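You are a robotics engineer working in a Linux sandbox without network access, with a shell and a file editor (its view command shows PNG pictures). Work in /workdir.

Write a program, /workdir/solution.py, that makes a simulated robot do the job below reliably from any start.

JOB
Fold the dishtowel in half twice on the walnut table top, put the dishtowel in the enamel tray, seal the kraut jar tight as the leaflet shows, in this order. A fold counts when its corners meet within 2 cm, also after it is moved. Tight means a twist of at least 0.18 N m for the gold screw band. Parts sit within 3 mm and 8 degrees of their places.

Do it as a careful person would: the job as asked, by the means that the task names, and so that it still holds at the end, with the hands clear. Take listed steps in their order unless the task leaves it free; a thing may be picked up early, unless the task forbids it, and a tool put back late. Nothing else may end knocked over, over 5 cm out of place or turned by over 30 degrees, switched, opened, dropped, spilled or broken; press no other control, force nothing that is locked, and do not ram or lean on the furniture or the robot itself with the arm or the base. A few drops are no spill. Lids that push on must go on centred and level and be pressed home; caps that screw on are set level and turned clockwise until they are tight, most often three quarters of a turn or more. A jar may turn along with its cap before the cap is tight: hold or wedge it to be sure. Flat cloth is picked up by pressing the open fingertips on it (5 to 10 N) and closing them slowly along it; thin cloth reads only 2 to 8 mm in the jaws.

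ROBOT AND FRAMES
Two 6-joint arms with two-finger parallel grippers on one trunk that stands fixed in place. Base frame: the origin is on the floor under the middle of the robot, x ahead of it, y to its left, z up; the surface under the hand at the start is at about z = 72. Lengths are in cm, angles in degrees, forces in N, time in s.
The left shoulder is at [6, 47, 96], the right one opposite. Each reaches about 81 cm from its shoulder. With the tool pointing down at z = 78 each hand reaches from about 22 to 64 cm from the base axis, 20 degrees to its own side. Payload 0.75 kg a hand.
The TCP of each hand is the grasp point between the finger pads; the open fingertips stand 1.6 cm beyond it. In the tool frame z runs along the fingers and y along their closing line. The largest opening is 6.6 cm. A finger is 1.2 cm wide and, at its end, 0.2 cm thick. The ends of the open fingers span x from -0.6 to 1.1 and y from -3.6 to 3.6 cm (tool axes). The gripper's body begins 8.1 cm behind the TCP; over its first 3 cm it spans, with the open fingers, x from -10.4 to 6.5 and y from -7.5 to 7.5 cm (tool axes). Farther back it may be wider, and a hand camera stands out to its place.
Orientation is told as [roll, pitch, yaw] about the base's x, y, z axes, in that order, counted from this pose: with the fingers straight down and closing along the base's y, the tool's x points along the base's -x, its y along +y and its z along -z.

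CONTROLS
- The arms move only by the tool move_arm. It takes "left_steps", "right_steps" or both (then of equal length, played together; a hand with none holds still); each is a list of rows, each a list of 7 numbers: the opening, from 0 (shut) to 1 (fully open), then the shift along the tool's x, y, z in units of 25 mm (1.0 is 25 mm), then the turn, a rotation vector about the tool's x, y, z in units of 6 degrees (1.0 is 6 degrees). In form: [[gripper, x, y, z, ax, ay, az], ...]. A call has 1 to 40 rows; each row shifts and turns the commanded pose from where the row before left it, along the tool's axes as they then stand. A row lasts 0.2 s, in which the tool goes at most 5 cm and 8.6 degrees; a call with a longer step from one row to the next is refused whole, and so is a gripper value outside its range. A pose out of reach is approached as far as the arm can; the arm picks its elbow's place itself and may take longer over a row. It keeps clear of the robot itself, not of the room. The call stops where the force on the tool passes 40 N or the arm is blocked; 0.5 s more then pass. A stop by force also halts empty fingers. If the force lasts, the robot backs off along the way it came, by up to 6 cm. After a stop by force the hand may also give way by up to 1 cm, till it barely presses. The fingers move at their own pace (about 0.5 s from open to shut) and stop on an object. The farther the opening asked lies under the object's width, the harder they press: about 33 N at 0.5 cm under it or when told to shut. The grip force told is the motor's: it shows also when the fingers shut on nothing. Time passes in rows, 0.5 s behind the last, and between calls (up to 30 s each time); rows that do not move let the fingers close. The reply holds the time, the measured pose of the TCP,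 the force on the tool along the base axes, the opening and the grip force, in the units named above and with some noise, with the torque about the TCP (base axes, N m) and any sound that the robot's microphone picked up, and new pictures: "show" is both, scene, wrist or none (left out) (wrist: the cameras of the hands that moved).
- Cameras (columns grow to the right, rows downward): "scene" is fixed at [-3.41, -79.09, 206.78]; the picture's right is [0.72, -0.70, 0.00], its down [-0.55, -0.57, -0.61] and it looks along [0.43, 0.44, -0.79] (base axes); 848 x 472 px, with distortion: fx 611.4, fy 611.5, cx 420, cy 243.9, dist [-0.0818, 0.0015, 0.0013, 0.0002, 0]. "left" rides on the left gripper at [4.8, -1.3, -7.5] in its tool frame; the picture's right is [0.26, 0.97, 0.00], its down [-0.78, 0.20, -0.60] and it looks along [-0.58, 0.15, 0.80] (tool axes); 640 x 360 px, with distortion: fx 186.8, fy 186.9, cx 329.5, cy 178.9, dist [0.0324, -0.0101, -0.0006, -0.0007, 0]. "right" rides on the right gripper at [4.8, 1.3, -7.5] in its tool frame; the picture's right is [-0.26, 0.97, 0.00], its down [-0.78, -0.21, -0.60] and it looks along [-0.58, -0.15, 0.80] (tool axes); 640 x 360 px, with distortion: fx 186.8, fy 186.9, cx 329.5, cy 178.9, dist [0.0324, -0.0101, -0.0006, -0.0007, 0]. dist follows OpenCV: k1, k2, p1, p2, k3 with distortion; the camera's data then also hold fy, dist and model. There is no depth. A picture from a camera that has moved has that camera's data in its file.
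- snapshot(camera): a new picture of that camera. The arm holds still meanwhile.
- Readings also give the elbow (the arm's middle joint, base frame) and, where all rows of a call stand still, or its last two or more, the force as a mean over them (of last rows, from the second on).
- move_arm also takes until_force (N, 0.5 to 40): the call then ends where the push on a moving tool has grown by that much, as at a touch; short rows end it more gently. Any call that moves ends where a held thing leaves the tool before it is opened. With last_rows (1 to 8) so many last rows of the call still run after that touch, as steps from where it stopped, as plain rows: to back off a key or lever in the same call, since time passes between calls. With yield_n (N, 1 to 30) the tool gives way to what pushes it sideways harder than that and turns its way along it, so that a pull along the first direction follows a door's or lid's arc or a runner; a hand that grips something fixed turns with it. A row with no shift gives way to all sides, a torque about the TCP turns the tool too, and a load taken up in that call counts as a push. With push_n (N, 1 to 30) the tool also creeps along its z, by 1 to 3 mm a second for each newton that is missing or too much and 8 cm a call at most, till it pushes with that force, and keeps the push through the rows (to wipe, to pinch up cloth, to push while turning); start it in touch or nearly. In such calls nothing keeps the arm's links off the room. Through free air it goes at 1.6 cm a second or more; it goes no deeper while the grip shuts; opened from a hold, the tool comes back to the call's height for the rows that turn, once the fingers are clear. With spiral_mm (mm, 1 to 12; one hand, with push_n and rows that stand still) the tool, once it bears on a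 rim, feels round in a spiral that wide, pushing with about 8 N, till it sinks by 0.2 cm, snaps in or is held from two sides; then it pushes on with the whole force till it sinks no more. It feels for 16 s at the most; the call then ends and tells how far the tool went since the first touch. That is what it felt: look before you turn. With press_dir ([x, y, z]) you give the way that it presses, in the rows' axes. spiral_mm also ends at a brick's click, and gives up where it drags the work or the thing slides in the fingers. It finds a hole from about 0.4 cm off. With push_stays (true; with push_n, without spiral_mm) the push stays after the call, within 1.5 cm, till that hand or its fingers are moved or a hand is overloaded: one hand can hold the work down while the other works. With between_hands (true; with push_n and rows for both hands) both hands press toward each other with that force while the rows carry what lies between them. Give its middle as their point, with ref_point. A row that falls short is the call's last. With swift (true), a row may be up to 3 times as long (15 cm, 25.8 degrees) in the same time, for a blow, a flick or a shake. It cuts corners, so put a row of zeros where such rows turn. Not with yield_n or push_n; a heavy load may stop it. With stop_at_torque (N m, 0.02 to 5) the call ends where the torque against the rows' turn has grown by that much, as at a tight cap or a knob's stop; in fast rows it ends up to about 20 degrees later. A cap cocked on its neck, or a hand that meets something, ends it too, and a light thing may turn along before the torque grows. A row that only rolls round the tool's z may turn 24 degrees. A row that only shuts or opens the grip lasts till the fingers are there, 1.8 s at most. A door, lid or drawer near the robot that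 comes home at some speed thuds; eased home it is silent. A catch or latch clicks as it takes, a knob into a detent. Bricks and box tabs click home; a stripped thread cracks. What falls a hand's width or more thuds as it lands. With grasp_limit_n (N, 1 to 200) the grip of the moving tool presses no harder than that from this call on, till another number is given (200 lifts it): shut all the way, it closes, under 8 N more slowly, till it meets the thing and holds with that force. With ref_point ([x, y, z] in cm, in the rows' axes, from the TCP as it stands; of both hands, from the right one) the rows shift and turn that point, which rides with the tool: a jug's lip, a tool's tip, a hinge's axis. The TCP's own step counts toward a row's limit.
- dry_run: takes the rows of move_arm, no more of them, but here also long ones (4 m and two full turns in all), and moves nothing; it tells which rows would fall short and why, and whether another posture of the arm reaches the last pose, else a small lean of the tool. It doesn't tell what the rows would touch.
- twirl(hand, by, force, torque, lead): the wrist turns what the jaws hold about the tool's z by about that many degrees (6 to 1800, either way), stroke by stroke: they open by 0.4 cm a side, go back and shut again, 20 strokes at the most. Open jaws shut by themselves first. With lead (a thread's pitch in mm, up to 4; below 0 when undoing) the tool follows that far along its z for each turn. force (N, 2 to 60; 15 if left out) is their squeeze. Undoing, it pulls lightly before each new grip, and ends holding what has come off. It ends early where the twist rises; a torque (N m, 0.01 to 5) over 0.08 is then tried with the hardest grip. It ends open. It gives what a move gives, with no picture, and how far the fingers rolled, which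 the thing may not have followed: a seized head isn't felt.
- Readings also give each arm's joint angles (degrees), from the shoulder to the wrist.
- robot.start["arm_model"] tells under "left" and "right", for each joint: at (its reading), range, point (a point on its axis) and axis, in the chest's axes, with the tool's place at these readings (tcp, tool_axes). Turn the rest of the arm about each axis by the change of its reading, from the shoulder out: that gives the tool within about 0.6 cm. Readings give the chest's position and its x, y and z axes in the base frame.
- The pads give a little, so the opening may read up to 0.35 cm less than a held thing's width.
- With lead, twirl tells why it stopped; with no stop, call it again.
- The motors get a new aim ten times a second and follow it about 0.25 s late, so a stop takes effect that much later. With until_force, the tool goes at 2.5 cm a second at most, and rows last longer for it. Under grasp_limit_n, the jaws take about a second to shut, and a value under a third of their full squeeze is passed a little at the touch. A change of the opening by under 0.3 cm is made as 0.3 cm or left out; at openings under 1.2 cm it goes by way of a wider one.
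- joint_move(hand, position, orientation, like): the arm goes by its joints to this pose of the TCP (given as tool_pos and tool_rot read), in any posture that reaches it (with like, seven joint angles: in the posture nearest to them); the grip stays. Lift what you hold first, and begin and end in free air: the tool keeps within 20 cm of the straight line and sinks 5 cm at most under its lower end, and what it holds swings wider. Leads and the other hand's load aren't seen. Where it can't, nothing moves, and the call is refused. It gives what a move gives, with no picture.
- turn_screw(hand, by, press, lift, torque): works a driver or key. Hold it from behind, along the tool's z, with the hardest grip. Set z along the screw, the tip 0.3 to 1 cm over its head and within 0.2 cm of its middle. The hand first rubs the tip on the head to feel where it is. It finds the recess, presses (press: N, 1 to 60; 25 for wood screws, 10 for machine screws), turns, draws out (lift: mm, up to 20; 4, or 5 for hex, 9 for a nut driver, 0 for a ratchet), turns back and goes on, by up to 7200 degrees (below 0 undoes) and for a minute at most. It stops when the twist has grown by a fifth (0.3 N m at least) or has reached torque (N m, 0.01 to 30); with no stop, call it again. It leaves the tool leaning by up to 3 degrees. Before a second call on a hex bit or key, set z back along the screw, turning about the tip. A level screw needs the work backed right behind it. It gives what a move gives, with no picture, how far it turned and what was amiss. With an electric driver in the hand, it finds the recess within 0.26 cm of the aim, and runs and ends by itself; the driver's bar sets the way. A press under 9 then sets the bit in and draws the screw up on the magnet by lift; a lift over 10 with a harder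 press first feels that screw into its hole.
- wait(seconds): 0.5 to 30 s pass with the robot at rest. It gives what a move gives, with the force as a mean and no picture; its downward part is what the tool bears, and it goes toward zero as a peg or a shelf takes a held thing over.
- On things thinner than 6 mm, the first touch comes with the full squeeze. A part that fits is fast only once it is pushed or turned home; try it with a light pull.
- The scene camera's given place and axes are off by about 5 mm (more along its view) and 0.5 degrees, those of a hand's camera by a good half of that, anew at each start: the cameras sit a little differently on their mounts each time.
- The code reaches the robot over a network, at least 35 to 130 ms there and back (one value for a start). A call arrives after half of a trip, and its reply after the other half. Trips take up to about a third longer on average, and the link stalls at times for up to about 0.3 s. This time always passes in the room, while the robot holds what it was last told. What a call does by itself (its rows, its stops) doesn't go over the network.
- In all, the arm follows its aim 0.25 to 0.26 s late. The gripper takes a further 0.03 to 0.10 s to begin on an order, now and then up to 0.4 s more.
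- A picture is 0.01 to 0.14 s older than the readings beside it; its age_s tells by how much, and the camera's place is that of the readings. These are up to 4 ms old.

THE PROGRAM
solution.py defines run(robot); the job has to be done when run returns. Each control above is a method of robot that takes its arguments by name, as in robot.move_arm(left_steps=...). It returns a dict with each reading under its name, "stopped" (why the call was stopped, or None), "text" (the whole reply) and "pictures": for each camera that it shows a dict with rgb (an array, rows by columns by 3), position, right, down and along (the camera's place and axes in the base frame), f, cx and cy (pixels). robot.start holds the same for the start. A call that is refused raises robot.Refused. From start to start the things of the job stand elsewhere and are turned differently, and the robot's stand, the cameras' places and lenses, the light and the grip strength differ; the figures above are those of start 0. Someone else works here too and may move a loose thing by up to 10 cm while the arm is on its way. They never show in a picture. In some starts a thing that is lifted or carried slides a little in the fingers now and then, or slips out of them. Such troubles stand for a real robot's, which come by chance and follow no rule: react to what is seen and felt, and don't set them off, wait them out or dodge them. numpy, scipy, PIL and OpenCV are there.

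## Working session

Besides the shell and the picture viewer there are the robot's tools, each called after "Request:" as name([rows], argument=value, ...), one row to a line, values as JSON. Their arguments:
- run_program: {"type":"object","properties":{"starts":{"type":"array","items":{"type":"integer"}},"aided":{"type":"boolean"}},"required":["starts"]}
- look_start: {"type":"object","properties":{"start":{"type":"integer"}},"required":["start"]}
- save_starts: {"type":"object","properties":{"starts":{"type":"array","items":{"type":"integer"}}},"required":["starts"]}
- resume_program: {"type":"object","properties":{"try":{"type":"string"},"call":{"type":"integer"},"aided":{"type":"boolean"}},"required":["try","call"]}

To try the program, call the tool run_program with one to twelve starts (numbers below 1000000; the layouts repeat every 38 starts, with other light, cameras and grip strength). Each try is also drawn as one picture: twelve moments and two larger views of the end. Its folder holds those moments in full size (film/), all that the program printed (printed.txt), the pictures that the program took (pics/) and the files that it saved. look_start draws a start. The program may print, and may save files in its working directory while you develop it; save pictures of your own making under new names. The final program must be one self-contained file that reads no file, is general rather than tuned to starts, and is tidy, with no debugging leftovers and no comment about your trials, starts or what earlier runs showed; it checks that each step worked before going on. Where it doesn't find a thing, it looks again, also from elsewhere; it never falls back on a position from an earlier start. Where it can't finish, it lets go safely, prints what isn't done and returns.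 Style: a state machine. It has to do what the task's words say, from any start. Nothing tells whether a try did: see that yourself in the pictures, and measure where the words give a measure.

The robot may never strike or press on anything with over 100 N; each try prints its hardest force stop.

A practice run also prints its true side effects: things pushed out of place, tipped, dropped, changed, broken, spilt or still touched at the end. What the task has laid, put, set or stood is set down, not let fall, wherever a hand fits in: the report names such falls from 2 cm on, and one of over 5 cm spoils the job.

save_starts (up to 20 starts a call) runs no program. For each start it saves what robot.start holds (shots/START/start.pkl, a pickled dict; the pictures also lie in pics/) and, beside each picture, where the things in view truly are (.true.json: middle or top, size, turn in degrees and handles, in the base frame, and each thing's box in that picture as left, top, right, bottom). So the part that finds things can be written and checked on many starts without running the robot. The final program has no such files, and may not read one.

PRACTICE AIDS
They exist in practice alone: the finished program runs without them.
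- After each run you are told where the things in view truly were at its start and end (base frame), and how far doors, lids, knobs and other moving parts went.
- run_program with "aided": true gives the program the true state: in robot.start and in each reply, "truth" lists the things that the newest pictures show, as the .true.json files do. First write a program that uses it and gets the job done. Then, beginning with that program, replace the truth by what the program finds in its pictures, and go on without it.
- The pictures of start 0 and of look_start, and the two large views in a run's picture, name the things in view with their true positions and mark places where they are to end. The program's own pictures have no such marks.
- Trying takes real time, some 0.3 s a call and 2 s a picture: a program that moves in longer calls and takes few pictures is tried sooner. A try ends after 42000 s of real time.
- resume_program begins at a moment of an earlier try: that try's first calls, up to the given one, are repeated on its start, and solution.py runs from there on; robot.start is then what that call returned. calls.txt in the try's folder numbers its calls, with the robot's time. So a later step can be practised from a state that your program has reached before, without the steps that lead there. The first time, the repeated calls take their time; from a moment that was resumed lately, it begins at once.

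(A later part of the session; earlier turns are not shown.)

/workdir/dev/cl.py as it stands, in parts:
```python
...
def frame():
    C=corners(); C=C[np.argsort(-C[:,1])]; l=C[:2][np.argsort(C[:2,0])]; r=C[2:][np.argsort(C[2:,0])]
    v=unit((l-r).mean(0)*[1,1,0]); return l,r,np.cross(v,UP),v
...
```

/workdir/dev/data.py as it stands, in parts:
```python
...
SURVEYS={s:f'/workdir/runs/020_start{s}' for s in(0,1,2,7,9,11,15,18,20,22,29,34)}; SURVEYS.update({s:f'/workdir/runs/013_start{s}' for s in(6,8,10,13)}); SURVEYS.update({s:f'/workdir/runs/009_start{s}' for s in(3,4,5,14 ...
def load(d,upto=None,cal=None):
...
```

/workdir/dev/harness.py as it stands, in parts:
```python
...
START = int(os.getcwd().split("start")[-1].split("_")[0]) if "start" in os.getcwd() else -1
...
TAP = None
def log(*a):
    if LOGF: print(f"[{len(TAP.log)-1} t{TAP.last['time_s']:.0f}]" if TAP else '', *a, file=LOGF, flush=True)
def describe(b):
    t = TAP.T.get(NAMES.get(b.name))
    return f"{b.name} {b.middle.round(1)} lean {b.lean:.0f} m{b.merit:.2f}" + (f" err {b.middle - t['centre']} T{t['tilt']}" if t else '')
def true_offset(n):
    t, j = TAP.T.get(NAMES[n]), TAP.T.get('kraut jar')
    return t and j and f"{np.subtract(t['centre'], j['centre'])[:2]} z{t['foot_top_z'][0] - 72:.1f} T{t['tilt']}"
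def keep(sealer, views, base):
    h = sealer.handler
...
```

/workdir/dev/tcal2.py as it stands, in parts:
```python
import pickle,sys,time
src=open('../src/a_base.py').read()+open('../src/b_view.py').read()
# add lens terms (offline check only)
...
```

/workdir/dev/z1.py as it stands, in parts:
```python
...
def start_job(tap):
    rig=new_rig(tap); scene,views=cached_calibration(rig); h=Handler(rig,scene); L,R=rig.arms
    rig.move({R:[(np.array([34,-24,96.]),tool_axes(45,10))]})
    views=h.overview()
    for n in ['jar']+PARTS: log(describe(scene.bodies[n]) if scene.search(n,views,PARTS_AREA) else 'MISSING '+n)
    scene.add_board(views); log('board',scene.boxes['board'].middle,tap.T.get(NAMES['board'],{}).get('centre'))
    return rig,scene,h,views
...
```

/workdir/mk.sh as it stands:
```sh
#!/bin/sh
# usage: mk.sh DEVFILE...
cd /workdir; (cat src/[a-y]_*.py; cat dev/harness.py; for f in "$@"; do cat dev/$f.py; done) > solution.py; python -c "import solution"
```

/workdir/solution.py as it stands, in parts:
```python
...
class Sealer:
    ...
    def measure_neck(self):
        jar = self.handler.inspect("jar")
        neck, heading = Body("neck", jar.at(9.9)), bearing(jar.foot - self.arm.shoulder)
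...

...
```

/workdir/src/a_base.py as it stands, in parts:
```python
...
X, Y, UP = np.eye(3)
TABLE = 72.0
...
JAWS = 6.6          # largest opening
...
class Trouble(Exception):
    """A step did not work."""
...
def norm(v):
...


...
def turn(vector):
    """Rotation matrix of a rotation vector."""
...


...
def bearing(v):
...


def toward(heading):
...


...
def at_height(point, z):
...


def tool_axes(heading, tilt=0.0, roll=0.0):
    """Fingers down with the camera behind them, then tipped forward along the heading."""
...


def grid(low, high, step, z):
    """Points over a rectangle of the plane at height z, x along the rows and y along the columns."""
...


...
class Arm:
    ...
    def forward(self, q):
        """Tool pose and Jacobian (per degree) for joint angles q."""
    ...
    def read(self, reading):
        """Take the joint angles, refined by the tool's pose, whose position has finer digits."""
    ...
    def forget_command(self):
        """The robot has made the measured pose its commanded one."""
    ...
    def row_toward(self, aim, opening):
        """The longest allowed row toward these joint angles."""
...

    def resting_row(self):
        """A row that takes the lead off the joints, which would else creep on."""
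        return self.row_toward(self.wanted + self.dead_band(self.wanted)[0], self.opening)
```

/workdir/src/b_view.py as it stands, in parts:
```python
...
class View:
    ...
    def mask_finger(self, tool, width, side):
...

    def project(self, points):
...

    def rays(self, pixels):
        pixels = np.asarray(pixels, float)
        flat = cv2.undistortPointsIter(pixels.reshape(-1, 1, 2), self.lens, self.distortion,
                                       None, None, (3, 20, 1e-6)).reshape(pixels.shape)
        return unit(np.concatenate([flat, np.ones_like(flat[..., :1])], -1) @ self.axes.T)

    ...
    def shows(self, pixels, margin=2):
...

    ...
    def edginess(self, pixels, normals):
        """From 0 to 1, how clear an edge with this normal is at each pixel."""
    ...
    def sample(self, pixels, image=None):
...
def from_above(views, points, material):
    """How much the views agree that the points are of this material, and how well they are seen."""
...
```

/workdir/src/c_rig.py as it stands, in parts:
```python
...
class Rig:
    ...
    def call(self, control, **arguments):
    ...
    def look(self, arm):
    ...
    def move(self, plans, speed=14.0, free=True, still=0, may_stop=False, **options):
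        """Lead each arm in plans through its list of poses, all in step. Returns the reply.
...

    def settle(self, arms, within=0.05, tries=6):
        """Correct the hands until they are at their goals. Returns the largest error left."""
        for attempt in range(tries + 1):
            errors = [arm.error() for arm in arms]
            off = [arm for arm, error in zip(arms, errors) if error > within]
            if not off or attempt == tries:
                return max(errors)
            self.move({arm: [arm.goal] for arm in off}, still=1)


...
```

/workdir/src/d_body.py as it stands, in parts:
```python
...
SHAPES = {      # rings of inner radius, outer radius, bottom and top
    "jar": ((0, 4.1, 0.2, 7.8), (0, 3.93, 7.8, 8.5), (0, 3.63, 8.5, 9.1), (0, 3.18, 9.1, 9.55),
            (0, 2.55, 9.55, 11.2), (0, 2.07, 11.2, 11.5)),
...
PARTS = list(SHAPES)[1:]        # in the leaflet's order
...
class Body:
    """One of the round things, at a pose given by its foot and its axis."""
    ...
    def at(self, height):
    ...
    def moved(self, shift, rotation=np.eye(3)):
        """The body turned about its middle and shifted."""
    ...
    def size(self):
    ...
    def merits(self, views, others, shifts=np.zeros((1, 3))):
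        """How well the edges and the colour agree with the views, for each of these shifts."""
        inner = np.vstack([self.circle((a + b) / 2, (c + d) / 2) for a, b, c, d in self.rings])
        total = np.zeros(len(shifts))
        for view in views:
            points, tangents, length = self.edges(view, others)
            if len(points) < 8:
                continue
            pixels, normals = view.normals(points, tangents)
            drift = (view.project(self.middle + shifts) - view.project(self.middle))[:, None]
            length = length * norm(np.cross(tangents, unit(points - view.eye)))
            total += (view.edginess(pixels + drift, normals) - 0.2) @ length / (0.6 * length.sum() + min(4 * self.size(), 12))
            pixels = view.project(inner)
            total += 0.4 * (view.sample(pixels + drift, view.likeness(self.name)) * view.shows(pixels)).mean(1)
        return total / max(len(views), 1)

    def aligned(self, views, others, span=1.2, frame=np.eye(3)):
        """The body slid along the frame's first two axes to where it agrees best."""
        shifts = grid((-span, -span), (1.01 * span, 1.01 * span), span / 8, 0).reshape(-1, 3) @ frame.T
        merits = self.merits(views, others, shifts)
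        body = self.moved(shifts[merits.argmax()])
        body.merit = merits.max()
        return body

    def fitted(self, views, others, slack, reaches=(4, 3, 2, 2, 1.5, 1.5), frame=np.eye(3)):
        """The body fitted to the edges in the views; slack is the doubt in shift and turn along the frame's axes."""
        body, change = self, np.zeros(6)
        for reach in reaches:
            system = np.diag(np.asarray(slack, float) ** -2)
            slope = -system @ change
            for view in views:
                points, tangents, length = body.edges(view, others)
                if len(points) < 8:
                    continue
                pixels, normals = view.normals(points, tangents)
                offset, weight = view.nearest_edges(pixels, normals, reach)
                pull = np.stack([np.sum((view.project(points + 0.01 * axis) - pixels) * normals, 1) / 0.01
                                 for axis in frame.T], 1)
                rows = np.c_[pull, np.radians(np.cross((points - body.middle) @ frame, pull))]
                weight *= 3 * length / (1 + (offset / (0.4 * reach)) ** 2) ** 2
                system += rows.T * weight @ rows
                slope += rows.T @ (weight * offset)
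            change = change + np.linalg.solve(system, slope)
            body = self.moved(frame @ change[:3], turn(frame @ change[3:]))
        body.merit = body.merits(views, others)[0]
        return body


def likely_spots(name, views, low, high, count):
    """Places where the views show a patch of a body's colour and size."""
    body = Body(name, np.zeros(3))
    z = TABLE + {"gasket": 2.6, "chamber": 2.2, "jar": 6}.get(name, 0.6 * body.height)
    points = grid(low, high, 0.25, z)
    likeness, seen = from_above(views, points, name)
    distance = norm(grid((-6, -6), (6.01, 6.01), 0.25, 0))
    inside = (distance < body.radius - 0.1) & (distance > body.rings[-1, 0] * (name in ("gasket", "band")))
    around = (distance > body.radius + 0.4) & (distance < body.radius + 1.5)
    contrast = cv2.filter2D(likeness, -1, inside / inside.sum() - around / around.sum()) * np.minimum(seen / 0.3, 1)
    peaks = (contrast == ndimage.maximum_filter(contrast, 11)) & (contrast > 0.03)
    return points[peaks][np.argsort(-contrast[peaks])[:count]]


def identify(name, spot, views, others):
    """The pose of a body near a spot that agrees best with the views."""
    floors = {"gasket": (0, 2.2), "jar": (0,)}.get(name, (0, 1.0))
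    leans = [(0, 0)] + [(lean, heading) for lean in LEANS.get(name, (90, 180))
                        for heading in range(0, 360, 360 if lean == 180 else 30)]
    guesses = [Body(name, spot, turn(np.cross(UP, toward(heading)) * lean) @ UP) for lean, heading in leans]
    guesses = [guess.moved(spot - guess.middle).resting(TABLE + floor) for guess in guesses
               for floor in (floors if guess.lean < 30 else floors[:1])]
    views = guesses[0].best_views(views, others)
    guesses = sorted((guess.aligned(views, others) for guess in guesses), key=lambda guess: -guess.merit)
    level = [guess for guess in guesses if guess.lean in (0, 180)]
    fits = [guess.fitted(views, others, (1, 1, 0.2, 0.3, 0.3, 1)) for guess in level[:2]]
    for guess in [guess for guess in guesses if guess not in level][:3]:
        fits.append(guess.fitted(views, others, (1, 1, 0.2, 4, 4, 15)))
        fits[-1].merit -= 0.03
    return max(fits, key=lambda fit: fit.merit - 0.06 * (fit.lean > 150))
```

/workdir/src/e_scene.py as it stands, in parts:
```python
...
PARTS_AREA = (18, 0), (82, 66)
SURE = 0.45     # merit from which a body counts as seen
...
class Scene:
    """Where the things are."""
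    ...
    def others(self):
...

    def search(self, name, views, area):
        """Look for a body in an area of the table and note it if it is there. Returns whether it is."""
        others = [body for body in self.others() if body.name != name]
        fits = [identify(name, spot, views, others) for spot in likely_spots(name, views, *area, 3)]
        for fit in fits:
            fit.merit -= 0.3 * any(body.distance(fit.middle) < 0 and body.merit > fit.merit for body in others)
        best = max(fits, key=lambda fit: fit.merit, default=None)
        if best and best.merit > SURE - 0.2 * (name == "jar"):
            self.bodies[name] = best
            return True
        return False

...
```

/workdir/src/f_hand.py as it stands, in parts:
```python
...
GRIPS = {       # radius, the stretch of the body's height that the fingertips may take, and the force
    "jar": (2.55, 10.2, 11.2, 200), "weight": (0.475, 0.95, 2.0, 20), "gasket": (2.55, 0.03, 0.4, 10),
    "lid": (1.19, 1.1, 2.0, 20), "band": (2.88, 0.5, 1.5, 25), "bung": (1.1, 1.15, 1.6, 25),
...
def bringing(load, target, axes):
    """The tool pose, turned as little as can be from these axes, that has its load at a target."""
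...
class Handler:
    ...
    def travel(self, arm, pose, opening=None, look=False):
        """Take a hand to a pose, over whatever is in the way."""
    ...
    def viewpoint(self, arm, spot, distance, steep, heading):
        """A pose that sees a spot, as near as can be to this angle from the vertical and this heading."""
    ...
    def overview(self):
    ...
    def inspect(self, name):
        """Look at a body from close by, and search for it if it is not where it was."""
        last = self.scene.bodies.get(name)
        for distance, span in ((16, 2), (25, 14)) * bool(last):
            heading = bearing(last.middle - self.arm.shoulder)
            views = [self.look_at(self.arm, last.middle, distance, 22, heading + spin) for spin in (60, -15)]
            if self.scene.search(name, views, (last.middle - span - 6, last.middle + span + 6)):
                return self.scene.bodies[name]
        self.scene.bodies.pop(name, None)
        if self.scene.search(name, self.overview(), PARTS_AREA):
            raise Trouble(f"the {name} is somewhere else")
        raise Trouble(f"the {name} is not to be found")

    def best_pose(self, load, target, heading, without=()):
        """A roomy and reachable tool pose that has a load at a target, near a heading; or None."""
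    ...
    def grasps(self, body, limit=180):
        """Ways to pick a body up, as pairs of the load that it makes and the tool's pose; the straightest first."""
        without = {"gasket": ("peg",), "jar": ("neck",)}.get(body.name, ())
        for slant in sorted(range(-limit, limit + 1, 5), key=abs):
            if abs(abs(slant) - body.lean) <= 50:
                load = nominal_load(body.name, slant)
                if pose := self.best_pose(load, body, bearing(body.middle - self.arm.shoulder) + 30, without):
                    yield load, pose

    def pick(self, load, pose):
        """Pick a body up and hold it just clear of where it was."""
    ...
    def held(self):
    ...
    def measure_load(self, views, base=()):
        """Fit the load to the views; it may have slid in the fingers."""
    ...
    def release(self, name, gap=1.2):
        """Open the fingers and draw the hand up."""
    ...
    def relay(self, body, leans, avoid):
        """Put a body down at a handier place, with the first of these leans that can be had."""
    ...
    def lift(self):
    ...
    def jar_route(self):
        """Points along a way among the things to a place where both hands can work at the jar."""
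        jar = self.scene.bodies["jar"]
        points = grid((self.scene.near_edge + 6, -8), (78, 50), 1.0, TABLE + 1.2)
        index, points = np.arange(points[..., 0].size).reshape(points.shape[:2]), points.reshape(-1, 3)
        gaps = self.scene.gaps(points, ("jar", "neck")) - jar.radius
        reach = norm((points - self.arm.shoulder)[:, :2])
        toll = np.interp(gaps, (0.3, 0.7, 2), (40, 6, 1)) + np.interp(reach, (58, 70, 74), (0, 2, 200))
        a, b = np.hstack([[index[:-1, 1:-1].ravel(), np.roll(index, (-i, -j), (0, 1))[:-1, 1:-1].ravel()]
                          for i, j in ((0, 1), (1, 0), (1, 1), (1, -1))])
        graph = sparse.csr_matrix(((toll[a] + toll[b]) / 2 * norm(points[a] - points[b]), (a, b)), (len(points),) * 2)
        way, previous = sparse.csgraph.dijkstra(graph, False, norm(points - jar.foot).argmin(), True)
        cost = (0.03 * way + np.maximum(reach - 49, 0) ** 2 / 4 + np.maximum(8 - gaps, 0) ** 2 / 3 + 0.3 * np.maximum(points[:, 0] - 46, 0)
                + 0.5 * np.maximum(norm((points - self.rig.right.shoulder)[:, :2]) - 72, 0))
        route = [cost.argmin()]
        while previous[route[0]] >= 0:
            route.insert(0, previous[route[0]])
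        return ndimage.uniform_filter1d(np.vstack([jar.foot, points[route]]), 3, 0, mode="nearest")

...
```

View /workdir/start0/pics/000_scene.png

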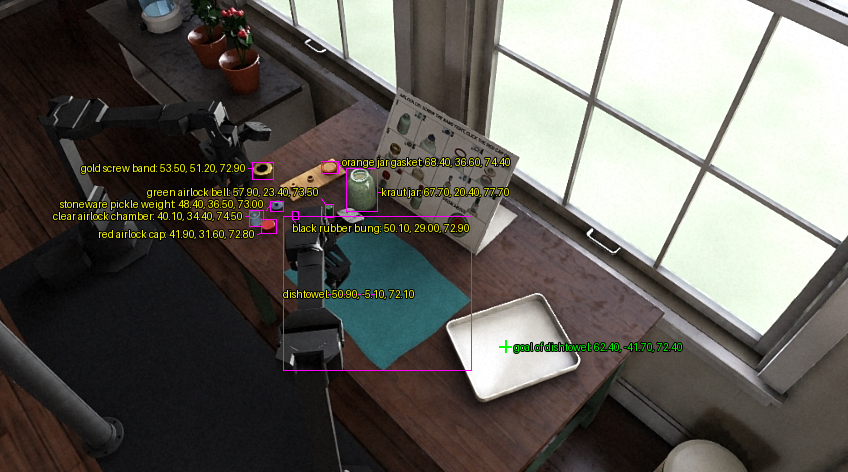

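```bash
cd /workdir; cat dev/src.py dev/mont.py dev/mock.py; cat runs/021_start3/log.txt | cut -c1-200; ls -la --time-style=full-iso runs | tail -30
```

```text
import glob,pickle,sys,time,os
exec(''.join(open(f).read() for f in sorted(glob.glob('/workdir/src/[a-y]_*.py'))))
np.set_printoptions(precision=2,suppress=True,linewidth=190)
def log(*a): pass
import cv2,numpy as np,sys,glob
def mont(files,out,cols=2,scale=1.0,crop=None,flip=True,label=True):
    ims=[]
    for f in files:
        i=cv2.imread(f) if isinstance(f,str) else f
        if flip and not (isinstance(f,str) and 'scene' in f): i=i[::-1,::-1]
        if crop: i=i[crop[1]:crop[3],crop[0]:crop[2]]
        i=cv2.resize(np.ascontiguousarray(i),None,fx=scale,fy=scale,interpolation=cv2.INTER_CUBIC if scale>1 else cv2.INTER_AREA)
        if label and isinstance(f,str): cv2.putText(i,f.split('/')[-1][:-4],(3,14),0,.5,(0,255,255),1)
        ims.append(i)
    H=max(i.shape[0] for i in ims);W=max(i.shape[1] for i in ims)
    ims=[cv2.copyMakeBorder(i,0,H-i.shape[0],0,W-i.shape[1],0) for i in ims]
    while len(ims)%cols: ims.append(np.zeros_like(ims[0]))
    cv2.imwrite(out,np.vstack([np.hstack(ims[i:i+cols]) for i in range(0,len(ims),cols)]))
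"""kinematic mock: planning only"""
import sys,json,glob,pickle,time,traceback,numpy as np
sys.path.insert(0,'/workdir'); import solution as S
from solution import *
def truth(s):
    T={}
    for f in glob.glob(f'/workdir/shots/{s}/pics/*.true.json'):
        d=json.load(open(f))
        for t in (d if isinstance(d,list) else d['things']): T[t['name']]=T.get(t['name'],{})|t
    return T
class Fake:
    class Refused(Exception): pass
    def __init__(s,n):
        s.start=pickle.load(open(f'/workdir/shots/{n}/start.pkl','rb')); s.T=truth(n); s.start['truth']=list(s.T.values())
        s.arms=[Arm(k,s.start) for k in('left','right')]; s.t=0; s.pics=0; s.bad=[]; s.hold=None; s.minroom=(9,); s.bodies={}
        for k in ['jar']+PARTS:
            t=s.T[NAMES[k]]; ax=turn(UP*t['yaw']*1.7)@turn(X*t['tilt']*(t['tilt']>5))@UP; b=Body(k,np.zeros(3),ax); s.bodies[k]=b.moved(np.array(t['centre'])-b.middle).resting(t['foot_top_z'][0] if t['tilt']<30 else 72)
    def reply(s,show=()):
        r={'time_s':s.t,'stopped':None,'pictures':{}}
        for a in s.arms:
            p,R,_=a.forward(a.q); M=R@POINTING_DOWN; q=np.zeros(7); q[JOINTS]=a.q; n=a.name
            r|={n+'_tool_pos':p,n+'_tool_rot':np.degrees([np.arctan2(M[2,1],M[2,2]),-np.arcsin(M[2,0]),np.arctan2(M[1,0],M[0,0])]),n+'_joint angles':q,n+'_gripper_width':a.width,n+'_wrist_force':np.zeros(3),n+'_wrist_torque':np.zeros(3)}
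            if n in show: r['pictures'][n]=s.start['pictures'][n]; s.pics+=1
        return r
    def snapshot(s,camera): return s.reply([camera])
    def move_arm(s,show=None,**k):
        moved=[a for a in s.arms if a.name+'_steps' in k]
        for a in moved:
            b=getattr(S.TAP.rig,a.name); rows=k[a.name+'_steps']; assert len(rows)<=40
            for row in rows:
                p,R=a.command; a.command=p+R@np.array(row[1:4])*2.5,R@turn(np.array(row[4:])*6)
                q=a.inverse(*a.command,a.q)
                if np.any(q<a.limits[:,0])or np.any(q>a.limits[:,1]) or norm(a.forward(q)[0]-a.command[0])>.1: s.bad.append((len(S.TAP.log),a.name,q.round(),a.command[0].round()))
                a.q=q
                if s.scene and a.name=='left' and not b.push.any():
                    rm=s.scene.room(a.forward(q-b.dead_band(q)[0])[:2],a.width,('peg','jar','neck',s.last))
                    if rm<s.minroom[0]-.1:
                        P=a.forward(q-b.dead_band(q)[0]); P=hand_points(round(a.width,1))[0]@P[1].T+P[0]; al={k:v for k,v in (s.scene.bodies|s.scene.boxes).items() if k not in('peg','jar','neck',s.last)}
                        s.minroom=(float(round(rm,1)),len(S.TAP.log),min(al,key=lambda k:al[k].distance(P).min()),s.last)
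            a.q=b.joints_for(*b.goal,a.q); w=rows[-1][0]*JAWS
            if a.name=='left':
                tip=a.pose[0]+a.pose[1][:,2]
                if w<.01 and not s.hold:
                    n=min(s.bodies,key=lambda n:s.bodies[n].distance(tip)); s.hold=s.bodies[n].seen_from(a.pose); s.last=n
                if s.hold:
                    s.bodies[s.hold.name]=s.hold.carried(a.pose)
                    if w>2*GRIPS[s.hold.name][0]: s.hold=None
                    else: w=2*GRIPS[s.hold.name][0]
            a.width=w if w or a.name=='left' else .3
        s.t+=.2*len(rows)+.6
        return s.reply([a.name for a in moved] if show else ())
def same(b,*a,**k): b.merit=1.; return b
Body.fitted=Body.aligned=same
def setup(n):
    F=Fake(n); F.scene=None; F.last=''
    def search(sc,name,views,area): sc.bodies[name]=F.bodies[name].moved(0); return True
    Scene.search=search
    def rect(views,m,size,z,area):
        t=F.T.get(NAMES[{'lid':'tray'}.get(m,m)])
        if t is None and m=='board': g=F.T[NAMES['gasket']]; return np.array(g['centre'])-6*toward(g['yaw']+90),turn(UP*(g['yaw']+90)),1
        if t is None: t=dict(centre=[52,-38,72],yaw=-90)
        return at_height(t.get('centre',t.get('top')),z),turn(UP*(t.get('yaw',-90)+90)),1
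    S.find_rectangle=rect
    def cal(rig,force=False):
        sc=Scene(); sc.add_tray([]); L=F.T.get(NAMES['leaflet']) or dict(centre=[F.T[NAMES['table']]['top'][0]+17,F.T[NAMES['table']]['top'][1]+2,0],yaw=-90)
        A=turn(UP*(L['yaw']+90)); f=at_height(L['centre'],72)-9.65*A[:,0]; sh=A@turn(Y*30)
        f0=f'/workdir/dev/cal/{n}.npy'
        sc.boxes|=find_leaflet(np.load(f0) if os.path.exists(f0) else np.array([f+sh@[0,y,z] for y in np.linspace(-20.5,20.5,9) for z in range(4,28,3)])); F.scene=sc; return sc,[]
    S.cached_calibration=cal
    return F
if __name__=='__main__':
    for n in eval(sys.argv[1]):
        F=setup(n); S.START=n; S.LOGF=open(f'/tmp/mock{n}.txt','w'); S.TAP=S.Tap(F); t=time.time()
        try: S.experiment(S.TAP); o='ok'
        except Exception as e: S.log(traceback.format_exc()); o=repr(e)
        S.LOGF.close(); L=open(f'/tmp/mock{n}.txt').read()
        print(n,o,'t%.0f calls %d pics %d cpu %.0f'%(F.t,len(S.TAP.log),F.pics,time.time()-t),'jar',F.bodies['jar'].foot[:2].round(),'room',F.minroom,'bad',len(F.bad),F.bad[:1],'picks',L.count('gripped'),set(l.split('TROUBLE')[1] for l in L.split('\n') if 'TROUBLE' in l) or '',flush=True)
[9 t24] MISSING jar
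[9 t24] weight [61.8 26.8 72.7] lean 0 m0.76 err [-0.06  0.3  -0.31] T0
[9 t24] gasket [57.6 45.8 74.3] lean 0 m0.85 err [-0.08  0.28 -0.13] T0
[9 t24] lid [37.7 30.8 72.7] lean 0 m0.79 err [-0.09  0.25 -0.3 ] T0
[9 t24] band [33.8 46.9 72.7] lean 0 m1.00 err [-0.13  0.13 -0.2 ] T0
[9 t24] bung [65.5 44.  72.6] lean 0 m0.53 err [-0.11  0.28 -0.29] T0
[9 t24] chamber [51.7 52.1 74.4] lean 0 m0.59 err [-0.16  0.22 -0.09] T0
[9 t24] bell [69.7 31.3 73.2] lean 0 m0.74 err [ 0.01  0.28 -0.32] T0
[9 t24] cap [29.2 31.2 72.6] lean 0 m0.96 err [ 0.16  0.24 -0.24] T0
[9 t24] board [51.5 46.5 72. ] [51.7, 46.2, 73.5]
[25 t80] Traceback (most recent call last):
  File "solution.py", line 1426, in run
    try: experiment(TAP)
         ~~~~~~~~~~^^^^^
  File "solution.py", line 1450, in experiment
    h.move_jar(); s=Sealer(h); s.measure_neck()
    ~~~~~~~~~~^^
  File "solution.py", line 1225, in move_jar
    rig, arm, jar = self.rig, self.arm, self.inspect("jar")
                                        ~~~~~~~~~~~~^^^^^^^
  File "solution.py", line 1095, in inspect
    raise Trouble(f"the {name} is somewhere else")
<run_path>.Trouble: the jar is somewhere else

drwxr-xr-x   4 agent agent 4096 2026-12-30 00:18:16.257622234 +0000 018_start4
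drwxr-xr-x   4 agent agent 4096 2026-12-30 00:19:14.645624368 +0000 018_start5
drwxr-xr-x   4 agent agent 4096 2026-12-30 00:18:16.381622238 +0000 018_start6
drwxr-xr-x   4 agent agent 4096 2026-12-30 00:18:35.649622942 +0000 018_start8
drwxr-xr-x   4 agent agent 4096 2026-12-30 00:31:16.033650734 +0000 019_start10
drwxr-xr-x   4 agent agent 4096 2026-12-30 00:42:47.321676000 +0000 019_start13
drwxr-xr-x   4 agent agent 4096 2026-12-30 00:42:49.649676085 +0000 019_start14
drwxr-xr-x   4 agent agent 4096 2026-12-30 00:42:52.117676175 +0000 019_start3
drwxr-xr-x   4 agent agent 4096 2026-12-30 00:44:11.709679084 +0000 019_start4
drwxr-xr-x   4 agent agent 4096 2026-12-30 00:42:13.941674780 +0000 019_start5
drwxr-xr-x   4 agent agent 4096 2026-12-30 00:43:04.189676616 +0000 019_start6
drwxr-xr-x   4 agent agent 4096 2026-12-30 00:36:56.025663160 +0000 019_start8
drwxr-xr-x   4 agent agent 4096 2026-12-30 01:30:21.269780309 +0000 020_start0
drwxr-xr-x   4 agent agent 4096 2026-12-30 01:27:14.993773501 +0000 020_start1
drwxr-xr-x   4 agent agent 4096 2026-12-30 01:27:14.849773496 +0000 020_start11
drwxr-xr-x   4 agent agent 4096 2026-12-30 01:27:50.485774798 +0000 020_start15
drwxr-xr-x   4 agent agent 4096 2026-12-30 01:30:13.493780025 +0000 020_start18
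drwxr-xr-x   4 agent agent 4096 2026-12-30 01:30:06.929779785 +0000 020_start2
drwxr-xr-x   4 agent agent 4096 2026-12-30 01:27:55.553774984 +0000 020_start20
drwxr-xr-x   4 agent agent 4096 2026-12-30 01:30:26.721780509 +0000 020_start22
drwxr-xr-x   4 agent agent 4096 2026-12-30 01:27:52.613774876 +0000 020_start29
drwxr-xr-x   4 agent agent 4096 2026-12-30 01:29:30.293778446 +0000 020_start34
drwxr-xr-x   4 agent agent 4096 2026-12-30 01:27:51.093774821 +0000 020_start7
drwxr-xr-x   4 agent agent 4096 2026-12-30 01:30:12.349779983 +0000 020_start9
drwxr-xr-x   4 agent agent 4096 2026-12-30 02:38:49.401930458 +0000 021_start0
drwxr-xr-x   4 agent agent 4096 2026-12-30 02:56:54.297970110 +0000 021_start10
drwxr-xr-x   4 agent agent 4096 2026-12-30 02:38:52.897930586 +0000 021_start3
drwxr-xr-x   4 agent agent 4096 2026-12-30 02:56:27.453969129 +0000 021_start4
drwxr-xr-x   4 agent agent 4096 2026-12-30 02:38:38.033930043 +0000 021_start5
drwxr-xr-x   4 agent agent 4096 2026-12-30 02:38:56.697930725 +0000 021_start6
```

```bash
cd /workdir; cat > dev/j1.py <<'E'
exec(open('/workdir/dev/data.py').read())
def spots(views,zs,ar):
    body=Body('jar',np.zeros(3)); tot=0
    distance = norm(grid((-6, -6), (6.01, 6.01), 0.25, 0)); inside=distance<4; around=(distance>4.5)&(distance<5.6)
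    for z in zs:
        points=grid(*PARTS_AREA,.25,TABLE+z); l,seen=from_above(views,points,'jar')
        tot=tot+cv2.filter2D(l,-1,inside/inside.sum()-ar*around/around.sum())*np.minimum(seen/.3,1)/len(zs)
    pk=(tot==ndimage.maximum_filter(tot,11))&(tot>.03)
    o=np.argsort(-tot[pk])[:3]; return points[pk][o],tot[pk][o]
for d in [f'/workdir/runs/021_start{s}' for s in (0,3,4,5,6,10)]+list(SURVEYS.values()):
    arms,views,T=load(d,11 if '021' in d else 16); views=[v for v in views if v.arm.name=='left' and v.call>0]
    c=np.array(T['jar']['centre']); out=[]
    for zs,ar in (((6,),1),((6,),0),((2,5,8),0),((1,4,7),0.5),((1,3),0)):
        p,t=spots(views,zs,ar); k=norm((p-c)[:,:2]).argmin(); out.append(f"{k} {norm((p[k]-c)[:2]):.1f} {t[k]:.2f}")
    print(d[-11:],' | '.join(out),flush=True)
E
OMP_NUM_THREADS=2 python dev/j1.py
```

```text
/021_start0 1 2.2 0.28 | 0 1.7 0.58 | 0 0.7 0.59 | 0 0.5 0.48 | 0 0.3 0.66
/021_start3 0 2.8 0.26 | 0 1.7 0.46 | 0 1.2 0.46 | 0 0.8 0.36 | 0 0.6 0.51
/021_start4 0 1.2 0.21 | 0 1.5 0.31 | 0 1.3 0.31 | 0 1.3 0.26 | 0 0.6 0.33
/021_start5 0 2.1 0.18 | 0 2.0 0.28 | 0 1.7 0.29 | 0 1.7 0.23 | 0 1.6 0.31
/021_start6 0 2.7 0.25 | 0 1.6 0.43 | 0 0.7 0.45 | 0 0.4 0.37 | 0 0.5 0.49
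021_start10 0 1.7 0.24 | 0 1.7 0.28 | 0 1.4 0.27 | 0 1.4 0.24 | 0 0.9 0.28
/020_start0 1 1.7 0.36 | 0 2.0 0.75 | 0 1.2 0.72 | 0 0.5 0.57 | 0 0.2 0.79
/020_start1 0 0.4 0.40 | 0 1.2 0.76 | 0 1.2 0.72 | 0 0.4 0.58 | 0 0.1 0.77
/020_start2 0 1.2 0.46 | 0 1.4 0.72 | 0 1.2 0.64 | 0 1.1 0.51 | 0 2.1 0.67
/020_start7 0 1.5 0.46 | 0 1.2 0.71 | 0 0.9 0.70 | 0 0.6 0.60 | 0 0.5 0.76
/020_start9 0 0.7 0.47 | 0 0.7 0.70 | 0 0.6 0.60 | 0 0.7 0.46 | 0 2.4 0.63
020_start11 0 0.7 0.39 | 0 1.0 0.55 | 0 0.7 0.54 | 0 0.5 0.47 | 0 0.3 0.59
020_start15 0 0.9 0.49 | 0 1.1 0.67 | 0 1.1 0.58 | 0 0.9 0.46 | 0 2.4 0.65
020_start18 0 0.3 0.53 | 0 0.3 0.76 | 0 0.1 0.64 | 0 0.4 0.51 | 0 2.6 0.67
020_start20 0 3.1 0.44 | 0 2.6 0.75 | 0 1.9 0.71 | 0 1.9 0.57 | 0 1.2 0.76
020_start22 0 0.8 0.53 | 0 0.8 0.81 | 0 1.6 0.65 | 0 1.2 0.50 | 0 4.1 0.74
020_start29 0 0.8 0.42 | 0 1.2 0.74 | 0 1.1 0.72 | 0 1.0 0.59 | 0 1.1 0.82
020_start34 0 0.7 0.42 | 0 1.7 0.72 | 0 1.2 0.67 | 0 0.7 0.55 | 0 0.4 0.75
/013_start6 0 0.7 0.48 | 0 0.7 0.71 | 0 0.9 0.61 | 0 0.7 0.48 | 0 3.0 0.65
/013_start8 0 0.2 0.45 | 0 0.4 0.69 | 0 0.1 0.60 | 0 0.2 0.48 | 0 2.5 0.65
013_start10 0 2.7 0.38 | 0 2.4 0.53 | 0 1.4 0.52 | 0 1.4 0.44 | 0 0.7 0.57
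013_start13 0 0.8 0.26 | 0 1.1 0.35 | 0 1.0 0.34 | 0 0.8 0.30 | 0 0.5 0.38
/009_start3 0 2.1 0.49 | 0 1.6 0.73 | 0 1.0 0.72 | 0 0.8 0.61 | 0 0.5 0.79
/009_start4 0 0.4 0.44 | 0 0.6 0.67 | 0 0.4 0.61 | 0 0.1 0.49 | 0 1.4 0.65
/009_start5 0 0.8 0.42 | 0 1.0 0.62 | 0 1.2 0.57 | 0 0.6 0.47 | 0 1.0 0.60
009_start14 0 0.6 0.44 | 0 0.6 0.67 | 0 0.4 0.63 | 0 0.4 0.52 | 0 1.0 0.67
```

```bash
cd /workdir; python - <<'E'
import re
def sub(f,a,b,n=1):
    s=open(f).read(); assert a in s,(f,a); open(f,'w').write(s.replace(a,b) if n==0 else s.replace(a,b,n))
d='src/d_body.py'
sub(d,'''            drift = (view.project(self.middle + shifts) - view.project(self.middle))[:, None]
''','')
sub(d,'''            total += (view.edginess(pixels + drift, normals) - 0.2) @ length / (0.6 * length.sum() + min(4 * self.size(), 12))
            pixels = view.project(inner)
            total += 0.4 * (view.sample(pixels + drift, view.likeness(self.name)) * view.shows(pixels)).mean(1)
''','''            clarity = view.edginess(pixels + np.tensordot(shifts, view.flow(points), 1), normals)
            total += (clarity - 0.2) @ length / (0.6 * length.sum() + min(4 * self.size(), 12))
            pixels = view.project(inner)
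            colour = view.sample(pixels + np.tensordot(shifts, view.flow(inner), 1), view.likeness(self.name))
            total += 0.4 * (colour * view.shows(pixels)).mean(1)
''')
sub(d,'''                pull = np.stack([np.sum((view.project(points + 0.01 * axis) - pixels) * normals, 1) / 0.01
                                 for axis in frame.T], 1)
''','''                pull = np.sum(view.flow(points) * normals, 2).T @ frame
''')
sub(d,'''    z = TABLE + {"gasket": 2.6, "chamber": 2.2, "jar": 6}.get(name, 0.6 * body.height)
    points = grid(low, high, 0.25, z)
    likeness, seen = from_above(views, points, name)
''','''    heights = {"gasket": [2.6], "chamber": [2.2], "jar": [1, 4, 7]}.get(name, [0.6 * body.height])
    layers = [grid(low, high, 0.25, TABLE + height) for height in heights]
    points, (likeness, seen) = np.mean(layers, 0), np.mean([from_above(views, layer, name) for layer in layers], 0)
''')
sub(d,'''inside / inside.sum() - around / around.sum())''','''inside / inside.sum() - around / around.sum() / len(layers))''')
sub(d,'''    guesses = sorted((guess.aligned(views, others) for guess in guesses), key=lambda guess: -guess.merit)
''','''    if name == "jar":
        guesses = [guesses[0].aligned(views, others, 2.4)]
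    guesses = sorted((guess.aligned(views, others) for guess in guesses), key=lambda guess: -guess.merit)
''')
sub('src/b_view.py','''    def rays(self, pixels):''','''    def flow(self, points):
        """How the points move in the picture for a shift along each axis."""
        return (self.project(points + 0.01 * np.eye(3)[:, None]) - self.project(points)) / 0.01

    def rays(self, pixels):''')
sub('src/e_scene.py','SURE - 0.2 * (name == "jar")','SURE - 0.1 * (name == "jar")')
f='src/f_hand.py'
sub(f,'''{"gasket": ("peg",), "jar": ("neck",)}.get(body.name, ())''','''("peg",) if body.name == "gasket" else ()''')
sub(f,'("jar", "neck")','("jar",)',0)
sub(f,'(2.55, 0.03, 0.4, 10)','(2.55, 0.03, 0.4, 20)')
E
cat > dev/j2.py <<'E'
exec(open('/workdir/dev/data.py').read())
D=[f'/workdir/runs/021_start{s}' for s in (0,3,4,5,6,10)]+[SURVEYS[s] for s in (1,7,13,15,20,34)]
for d in D[int(sys.argv[1])::2]:
    arms,views,T=load(d,11 if '021' in d else 16); views=[v for v in views if v.arm.name=='left' and v.call>0]
    sc=Scene(); out=[]; t=time.time()
    for n in ['jar']+PARTS:
        fits=[identify(n,p,views,sc.others()) for p in likely_spots(n,views,*PARTS_AREA,3)]
        b=max(fits,key=lambda b:b.merit); sc.bodies[n]=b; e=norm((b.middle-T[n]['centre'])[:2]) if n in T else -1
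        out.append(f"{n[:3]} {e:.1f} m{b.merit:.2f}"+(f" L{b.lean:.0f}/{T[n]['tilt']}" if n in T and abs(b.lean-T[n]['tilt'])>10 else ''))
    print(d[-8:],'|'.join(out),round(time.time()-t),flush=True)
E
export OMP_NUM_THREADS=1; python dev/j2.py 0 & python dev/j2.py 1; wait
```

```text
1_start0 jar 0.1 m0.64|wei 0.2 m0.76|gas 0.2 m0.86|lid 0.2 m0.67|ban 0.4 m0.98|bun 0.3 m0.79|cha 0.3 m0.53|bel 0.0 m0.68|cap 0.2 m0.86 12
1_start3 jar 0.4 m0.78|wei 0.3 m0.76|gas 0.3 m0.81|lid 0.3 m0.79|ban 0.2 m1.01|bun 0.3 m0.53|cha 0.3 m0.60|bel 0.3 m0.74|cap 0.3 m0.96 13
1_start4 jar 0.1 m0.62|wei 0.1 m0.67|gas 0.1 m0.61|lid 0.0 m0.67|ban 0.1 m1.11|bun 0.0 m0.60|cha 0.1 m0.42|bel 0.1 m0.76|cap 0.2 m0.87 10
1_start5 jar 0.4 m0.68|wei 0.2 m0.65|gas 0.3 m0.62|lid 0.3 m0.64|ban 0.2 m0.81|bun 0.3 m0.60|cha 0.4 m0.54|bel 0.5 m0.83 L180/0|cap 0.3 m0.86 11
1_start6 jar 0.5 m0.68|wei 0.4 m0.66|gas 0.4 m0.71|lid 0.3 m0.61|ban 0.4 m0.94|bun 0.4 m0.76|cha 0.4 m0.52|bel 0.5 m0.76|cap 0.5 m0.82 9
_start10 jar 0.3 m0.67|wei 0.2 m0.70|gas 0.3 m0.97|lid 0.2 m0.62|ban 0.2 m0.86|bun 0.2 m0.59|cha 0.2 m0.53|bel 0.2 m0.67 L180/0|cap 0.2 m0.94 10
0_start1 jar 0.2 m0.76|wei 0.1 m0.85|gas 0.4 m0.75|lid 0.3 m0.75|ban 0.2 m1.02|bun 0.4 m0.79|cha 0.4 m0.50|bel 0.4 m0.78|cap 0.2 m0.98 12
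0_start7 jar 0.2 m0.78|wei 0.3 m0.59|gas 0.2 m0.95|lid 0.1 m0.85|ban 0.3 m0.89|bun 0.1 m0.56|cha 0.1 m0.76|bel 0.2 m0.81|cap 0.2 m0.72 12
_start13 jar 0.2 m0.69|wei 0.2 m0.57|gas 26.5 m0.37|lid 0.1 m0.62|ban 0.2 m0.91|bun 0.3 m0.78|cha 0.1 m0.51|bel 0.3 m0.79|cap 0.2 m0.70 13
_start15 jar 0.7 m0.65|wei 0.8 m0.66|gas 0.7 m0.77|lid 0.7 m0.77|ban 0.7 m0.81|bun 0.6 m0.87|cha 0.6 m0.49|bel 0.6 m0.63|cap 0.6 m0.91 12
_start20 jar 1.3 m0.85|wei 1.2 m0.77|gas 1.6 m0.93|lid 1.2 m0.76|ban 1.1 m0.95|bun 1.7 m0.75|cha 1.5 m0.60|bel 1.4 m0.73|cap 1.2 m0.92 14
_start34 jar 0.4 m0.60|wei 0.3 m0.76|gas 0.4 m0.82|lid 0.4 m0.75|ban 0.3 m0.98|bun 0.3 m0.52|cha 0.4 m0.41|bel 0.3 m0.76|cap 0.5 m0.39 14
```

```bash
cd /workdir; python - <<'E'
def sub(f,a,b,n=1):
    s=open(f).read(); assert a in s,(f,a); open(f,'w').write(s.replace(a,b) if n==0 else s.replace(a,b,n))
d='src/d_body.py'
sub(d,'''        shifts = grid((-span, -span), (1.01 * span, 1.01 * span), span / 8, 0).reshape(-1, 3) @ frame.T
        merits = self.merits(views, others, shifts)
        body = self.moved(shifts[merits.argmax()])
        body.merit = merits.max()
        return body
''','''        shift, merit = best_shift([self], views, others, span, frame)
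        body = self.moved(shift)
        body.merit = merit
        return body
''')
sub(d,'''def likely_spots(''','''def best_shift(bodies, views, others, span, frame=np.eye(3)):
    """The common shift along the frame's first two axes with which the bodies agree best, and its merit."""
    shifts = grid((-span, -span), (1.01 * span, 1.01 * span), span / 8, 0).reshape(-1, 3) @ frame.T
    merits = np.mean([body.merits(views, others, shifts) for body in bodies], 0)
    return shifts[merits.argmax()], merits.max()


def likely_spots(''')
sub(d,'0.06 * (fit.lean > 150)','(0.12 if name in ("bell", "cap") else 0.06) * (fit.lean > 150)')
e='src/e_scene.py'
sub(e,'def search(self, name, views, area):','def search(self, name, views, area=PARTS_AREA, least=SURE - 0.15):')
sub(e,'SURE - 0.1 * (name == "jar")','least')
f='src/f_hand.py'
sub(f,'(last.middle - span - 6, last.middle + span + 6)):','(last.middle - span - 6, last.middle + span + 6), SURE):')
sub(f,'self.overview(), PARTS_AREA)','self.overview())')
sub('src/a_base.py','''    def resting_row(self):''','''    def stirring_rows(self, point, radius, phase):
        """Rows that swing a point of the tool round a level circle, mostly from the wrist, where friction is least."""
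        centre = self.aim
        position, _, jacobian = self.forward(self.q)
        ease = np.array([0.3, 0, 0.1, 1, 1, 0])
        motion = jacobian[:3] + np.radians(np.cross(jacobian[3:].T, point - position)).T
        joints = ease[:, None] * np.linalg.pinv(motion * ease)
        offsets = [radius * toward(phase + 45 * step) for step in range(10)] + [np.zeros(3)]
        return [self.row_toward(centre + joints @ offset, self.opening) for offset in offsets]

    def resting_row(self):''')
sub('src/c_rig.py','''    def settle(self''','''    def stir(self, arm, *circle):
        self.stopped = self.call("move_arm", **{arm.name + "_steps": arm.stirring_rows(*circle)})["stopped"]
        if self.stopped:
            arm.forget_command()

    def settle(self''')
E
cat > src/g_seal.py <<'E'


# ---------------------------------------------------------------- sealing the jar

SEATS = {       # what a part goes on, the heights over that one's foot where it enters and where it ends, and the push
    "weight": ("jar", 11.5, 9.2, 2), "gasket": ("jar", 11.5, 11.2, 3), "lid": ("jar", 11.5, 11.1, 8),
    "band": ("lid", 0.9, -0.5, 6), "bung": ("lid", 2.0, 1.0, 24), "chamber": ("bung", 1.9, 0.5, 24),
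    "bell": ("chamber", 5.1, 3.0, 0), "cap": ("chamber", 5.1, 3.75, 24),
}


class Sealer:
    """Fits the parts to the jar with the left hand, while the right hand's camera watches from the side."""

    def __init__(self, handler):
        self.handler, self.rig, self.scene, self.arm = handler, handler.rig, handler.scene, handler.arm
        self.stack = ["jar"]                # the jar and what is fitted to it
        self.part = None
        self.side_shift = np.zeros(3)       # by how much the two arms disagree at the jar

    def take_post(self, distance):
        right, spot = self.rig.right, self.scene.bodies["jar"].at(13)
        self.handler.travel(right, self.handler.viewpoint(right, spot, distance, 76, bearing(spot - right.shoulder) + 25), JAWS)

    def landmarks(self):
        return [self.scene.bodies[name] for name in self.stack if name not in ("weight", "bell")]

    def look_down(self):
        """Two views from opposite sides, in which the camera's own errors cancel."""
        top = max(body.at(body.height)[2] for body in self.landmarks())
        point = at_height(self.scene.bodies["jar"].foot, top + 5.2)
        heading = bearing(point - self.arm.shoulder)
        return [self.handler.travel(self.arm, (point, tool_axes(heading + spin)), JAWS, look=True) for spin in (-85, 95)]

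    def measure_stack(self, views):
        others = self.scene.others()
        for span in (0.8, 0.2):
            shift = best_shift(self.landmarks(), views, others, span)[0]
            self.scene.bodies |= {name: self.scene.bodies[name].moved(shift) for name in self.stack}
            others = self.scene.others()
        for name in {"jar", self.stack[-1]} - {"weight", "bell"}:
            self.scene.bodies[name] = self.scene.bodies[name].fitted(views, others, (0.2, 0.2, 0.05, 0.1, 0.1, 0.1), (2, 2, 1.5))
            log('stack', describe(self.scene.bodies[name]), self.scene.bodies[name].foot - self.scene.bodies['jar'].foot) #DEV

    def side_view(self):
        """The right hand's view, made to agree with the left hand on where the jar is."""
        side = self.rig.look(self.rig.right)
        side.eye = side.eye + self.side_shift
        side.mask_finger(self.arm.pose, self.arm.width, np.sign((side.eye - self.arm.pose[0]) @ self.arm.pose[1][:, 1]))
        others = self.scene.others() + ([self.handler.held()] if self.handler.load else [])
        for span in (0.6, 0.12):
            shift, merit = best_shift(self.landmarks(), [side], others, span, side.axes)
            side.eye, self.side_shift = side.eye - shift, self.side_shift - shift
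        log('side', self.side_shift, round(merit, 2)) #DEV
        return side

    def watch(self):
        views = [self.rig.look(self.arm), self.side_view()]
        keep(self, views, self.scene.bodies[SEATS[self.part][0]]) #DEV
        return views

    def target(self, height):
        return Body(self.part, self.scene.bodies[SEATS[self.part][0]].at(height))

    def height(self):
        return self.handler.held().foot[2] - self.target(0).foot[2]

    def fetch(self, name):
        handler, self.part = self.handler, name
        self.take_post(36)
        for _ in range(3):
            body = handler.inspect(name)
            log('inspected', describe(body)) #DEV
            limit = {"weight": 0, "band": 0, "gasket": 40, "chamber": 60}.get(name, 60 if body.lean > 30 else 20)
            heading = bearing(self.target(0).foot - self.arm.shoulder) + (155 if name == "band" else 40)
            for load, pose in handler.grasps(body, limit):
                if over := handler.best_pose(load, self.target(SEATS[name][1]), heading, ("jar", *PARTS)):
                    handler.pick(load, pose)
                    handler.lift()
                    handler.travel(self.arm, bringing(handler.load, self.target(SEATS[name][1] + 1.2), over[1]))
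                    return self.take_post(22)
            handler.relay(body, (0, 90) if body.lean < 120 else (90, 100), self.scene.bodies["jar"].foot)
        raise Trouble(f"the {name} cannot be taken as it lies")

    def holding(self, height):
        return bringing(self.handler.load, self.target(height), self.arm.goal[1])

    def insert(self):
        rig, arm, handler = self.rig, self.arm, self.handler
        base, entry, seat, push = SEATS[self.part]
        st = lambda tag, h: log(tag, handler.held().foot - self.target(h).foot, arm.force, true_offset(self.part)) #DEV
        rig.move({arm: [self.holding(entry + 0.7)]}, speed=4, still=1)
        handler.measure_load(self.watch())
        miss = toward(START * 77 + 131 * len(self.stack)) * MISS #DEV
        self.holding = lambda h: (lambda p: (p[0] + miss * (h > entry - .6), p[1]))(Sealer.holding(self, h)) #DEV
        rig.move({arm: [self.holding(entry + 0.3)]}, speed=3, still=1)
        rig.settle([arm], 0.04, 4)
        st('over', entry) #DEV
        pose = self.holding(max(seat, entry - 0.4))
        rig.move({arm: [pose, (*pose, None, -UP * min(push, 2))]}, speed=2, free=False, still=2, may_stop=True)
        st('down', entry) #DEV
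        if BUILT_IN and self.height() > entry - 0.22: #DEV
            r = rig.call("move_arm", left_steps=[[0.0] + [0] * 6] * 4, push_n=8, spiral_mm=4); log([l for l in r['text'].split('\n') if 'left_' not in l and 'right_' not in l and 'chest' not in l][:4]); st('spiral', entry) #DEV
            rig.call("wait", seconds=1); st('wait', entry); arm.forget_command() #DEV
        for k, radius in enumerate(np.sqrt(np.linspace(0.04, 0.64, 12))):
            if self.height() < entry - 0.22 or BUILT_IN:
                break
            rig.stir(arm, handler.held().foot, radius, 137 * k)
            st(f'stir {radius:.2f}', entry) #DEV
        if self.height() > entry - 0.22: log('NOT IN') #DEV
        pose = at_height(arm.pose[0], self.holding(seat)[0][2]), arm.goal[1]
        rig.move({arm: [pose, (*pose, None, -UP * push / 2), (*pose, None, -UP * push)]}, speed=2, free=False, still=2, may_stop=True)
        st('seat', seat) #DEV
        if self.part == "band":
            self.screw()
        rig.move({arm: [(arm.pose[0], arm.goal[1])]}, speed=2, free=False, still=1, show="wrist")
        st('eased', seat) #DEV
        handler.release(self.part, 0.6 if self.part == "weight" else 1.2)
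        self.stack.append(self.part)
        self.scene.bodies[self.part] = self.target(seat if self.part != "bell" else 1.6)
        views = self.look_down()
        self.measure_stack(views)
        views.append(self.side_view())
        keep(self, views[1:], self.scene.bodies[base]) #DEV
        others = self.scene.others()
        body = self.scene.bodies[self.part].aligned(views, others, 0.4, np.eye(3)[:, [2, 0, 1]]).fitted(views, others, (0.2, 0.2, 0.2, 2, 2, 2))
        log('seated', body.foot - self.target(seat).foot, describe(body), true_offset(self.part)) #DEV

    def screw(self):
        rig, arm = self.rig, self.arm
        self.take_post(28)
        for k in range(16):
            pose = arm.goal[0] - UP * 0.02, turn(-UP * 20) @ arm.goal[1]
            if arm.q[5] < -150 or arm.q[5] > 150 and k > 3:
                break
            rig.move({arm: [(*pose, None, -UP * 10)]}, speed=8, free=False, still=1, may_stop=True)
            log('screw', k, round(self.height(), 2), arm.torque, round(arm.aim[5] - arm.q[5], 2), arm.force, TAP.T['gold screw band']['yaw'], TAP.T['kraut jar']['yaw']) #DEV
        self.take_post(22)
E
python - <<'E'
s=open('/workdir/dev/z1.py').read()
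s=s.replace("s.measure_neck()","s.measure_stack(s.look_down())").replace("scene.search(n,views,PARTS_AREA)","scene.search(n,views)")
s="MISS=.12; BUILT_IN=START in (5,6,10,14)\n"+s
open('/workdir/dev/z1.py','w').write(s)
E
./mk.sh z1; grep -n "truth" dev/harness.py | head -3; cd dev; OMP_NUM_THREADS=1 timeout 300 python mock.py "[0]"; tail -5 /tmp/mock0.txt
```

```text
12:        for t in r.get('truth') or []: s.T[t['name']] = t
0 TypeError("setup.<locals>.search() missing 1 required positional argument: 'area'") t24 calls 10 pics 8 cpu 0 jar [68. 20.] room (9,) bad 0 [] picks 0 
  File "/workdir/solution.py", line 1485, in start_job
    for n in ['jar']+PARTS: log(describe(scene.bodies[n]) if scene.search(n,views) else 'MISSING '+n)
                                                             ~~~~~~~~~~~~^^^^^^^^^
TypeError: setup.<locals>.search() missing 1 required positional argument: 'area'
```

```bash
cd /workdir; sed -i 's/"jar": ((0, 4.1, 0.2, 7.8)/"jar": ((0, 3.9, 0, 0.2), (0, 4.1, 0.2, 7.8)/' src/d_body.py; sed -i 's/def search(sc,name,views,area)/def search(sc,name,views,*a)/; s/^Body.fitted=Body.aligned=same/Body.fitted=Body.aligned=same; S.best_shift=lambda *a,**k:(np.zeros(3),1.)/' dev/mock.py; ./mk.sh z1; cd dev; OMP_NUM_THREADS=1 timeout 300 python mock.py "[0,3]"; tail -5 /tmp/mock0.txt
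```

```text
0 ok t461 calls 234 pics 94 cpu 12 jar [40. 13.] room (-4.3, 97, 'hand 3', 'lid') bad 0 [] picks 9 
3 ok t529 calls 259 pics 104 cpu 14 jar [41. 16.] room (-4.3, 87, 'hand 3', 'gasket') bad 0 [] picks 11 
[227 t445] eased [ 0.1  -0.06 -0.  ] [0. 0. 0.] [-25.8  11.2] z0.0 T0
[232 t461] stack jar [40.2 13.3 77.8] lean 0 m1.00 err [-27.47  -7.07   0.05] T0 [0. 0. 0.]
[232 t461] stack cap [40.2 13.3 89.1] lean 0 m1.00 err [ -1.67 -18.27  16.34] T0 [ 0.   -0.   16.35]
[233 t461] side [0. 0. 0.] 1.0
[233 t461] seated [0. 0. 0.] cap [40.2 13.3 89.1] lean 0 m1.00 err [ -1.67 -18.27  16.34] T0 [-25.8  11.2] z0.0 T0
```

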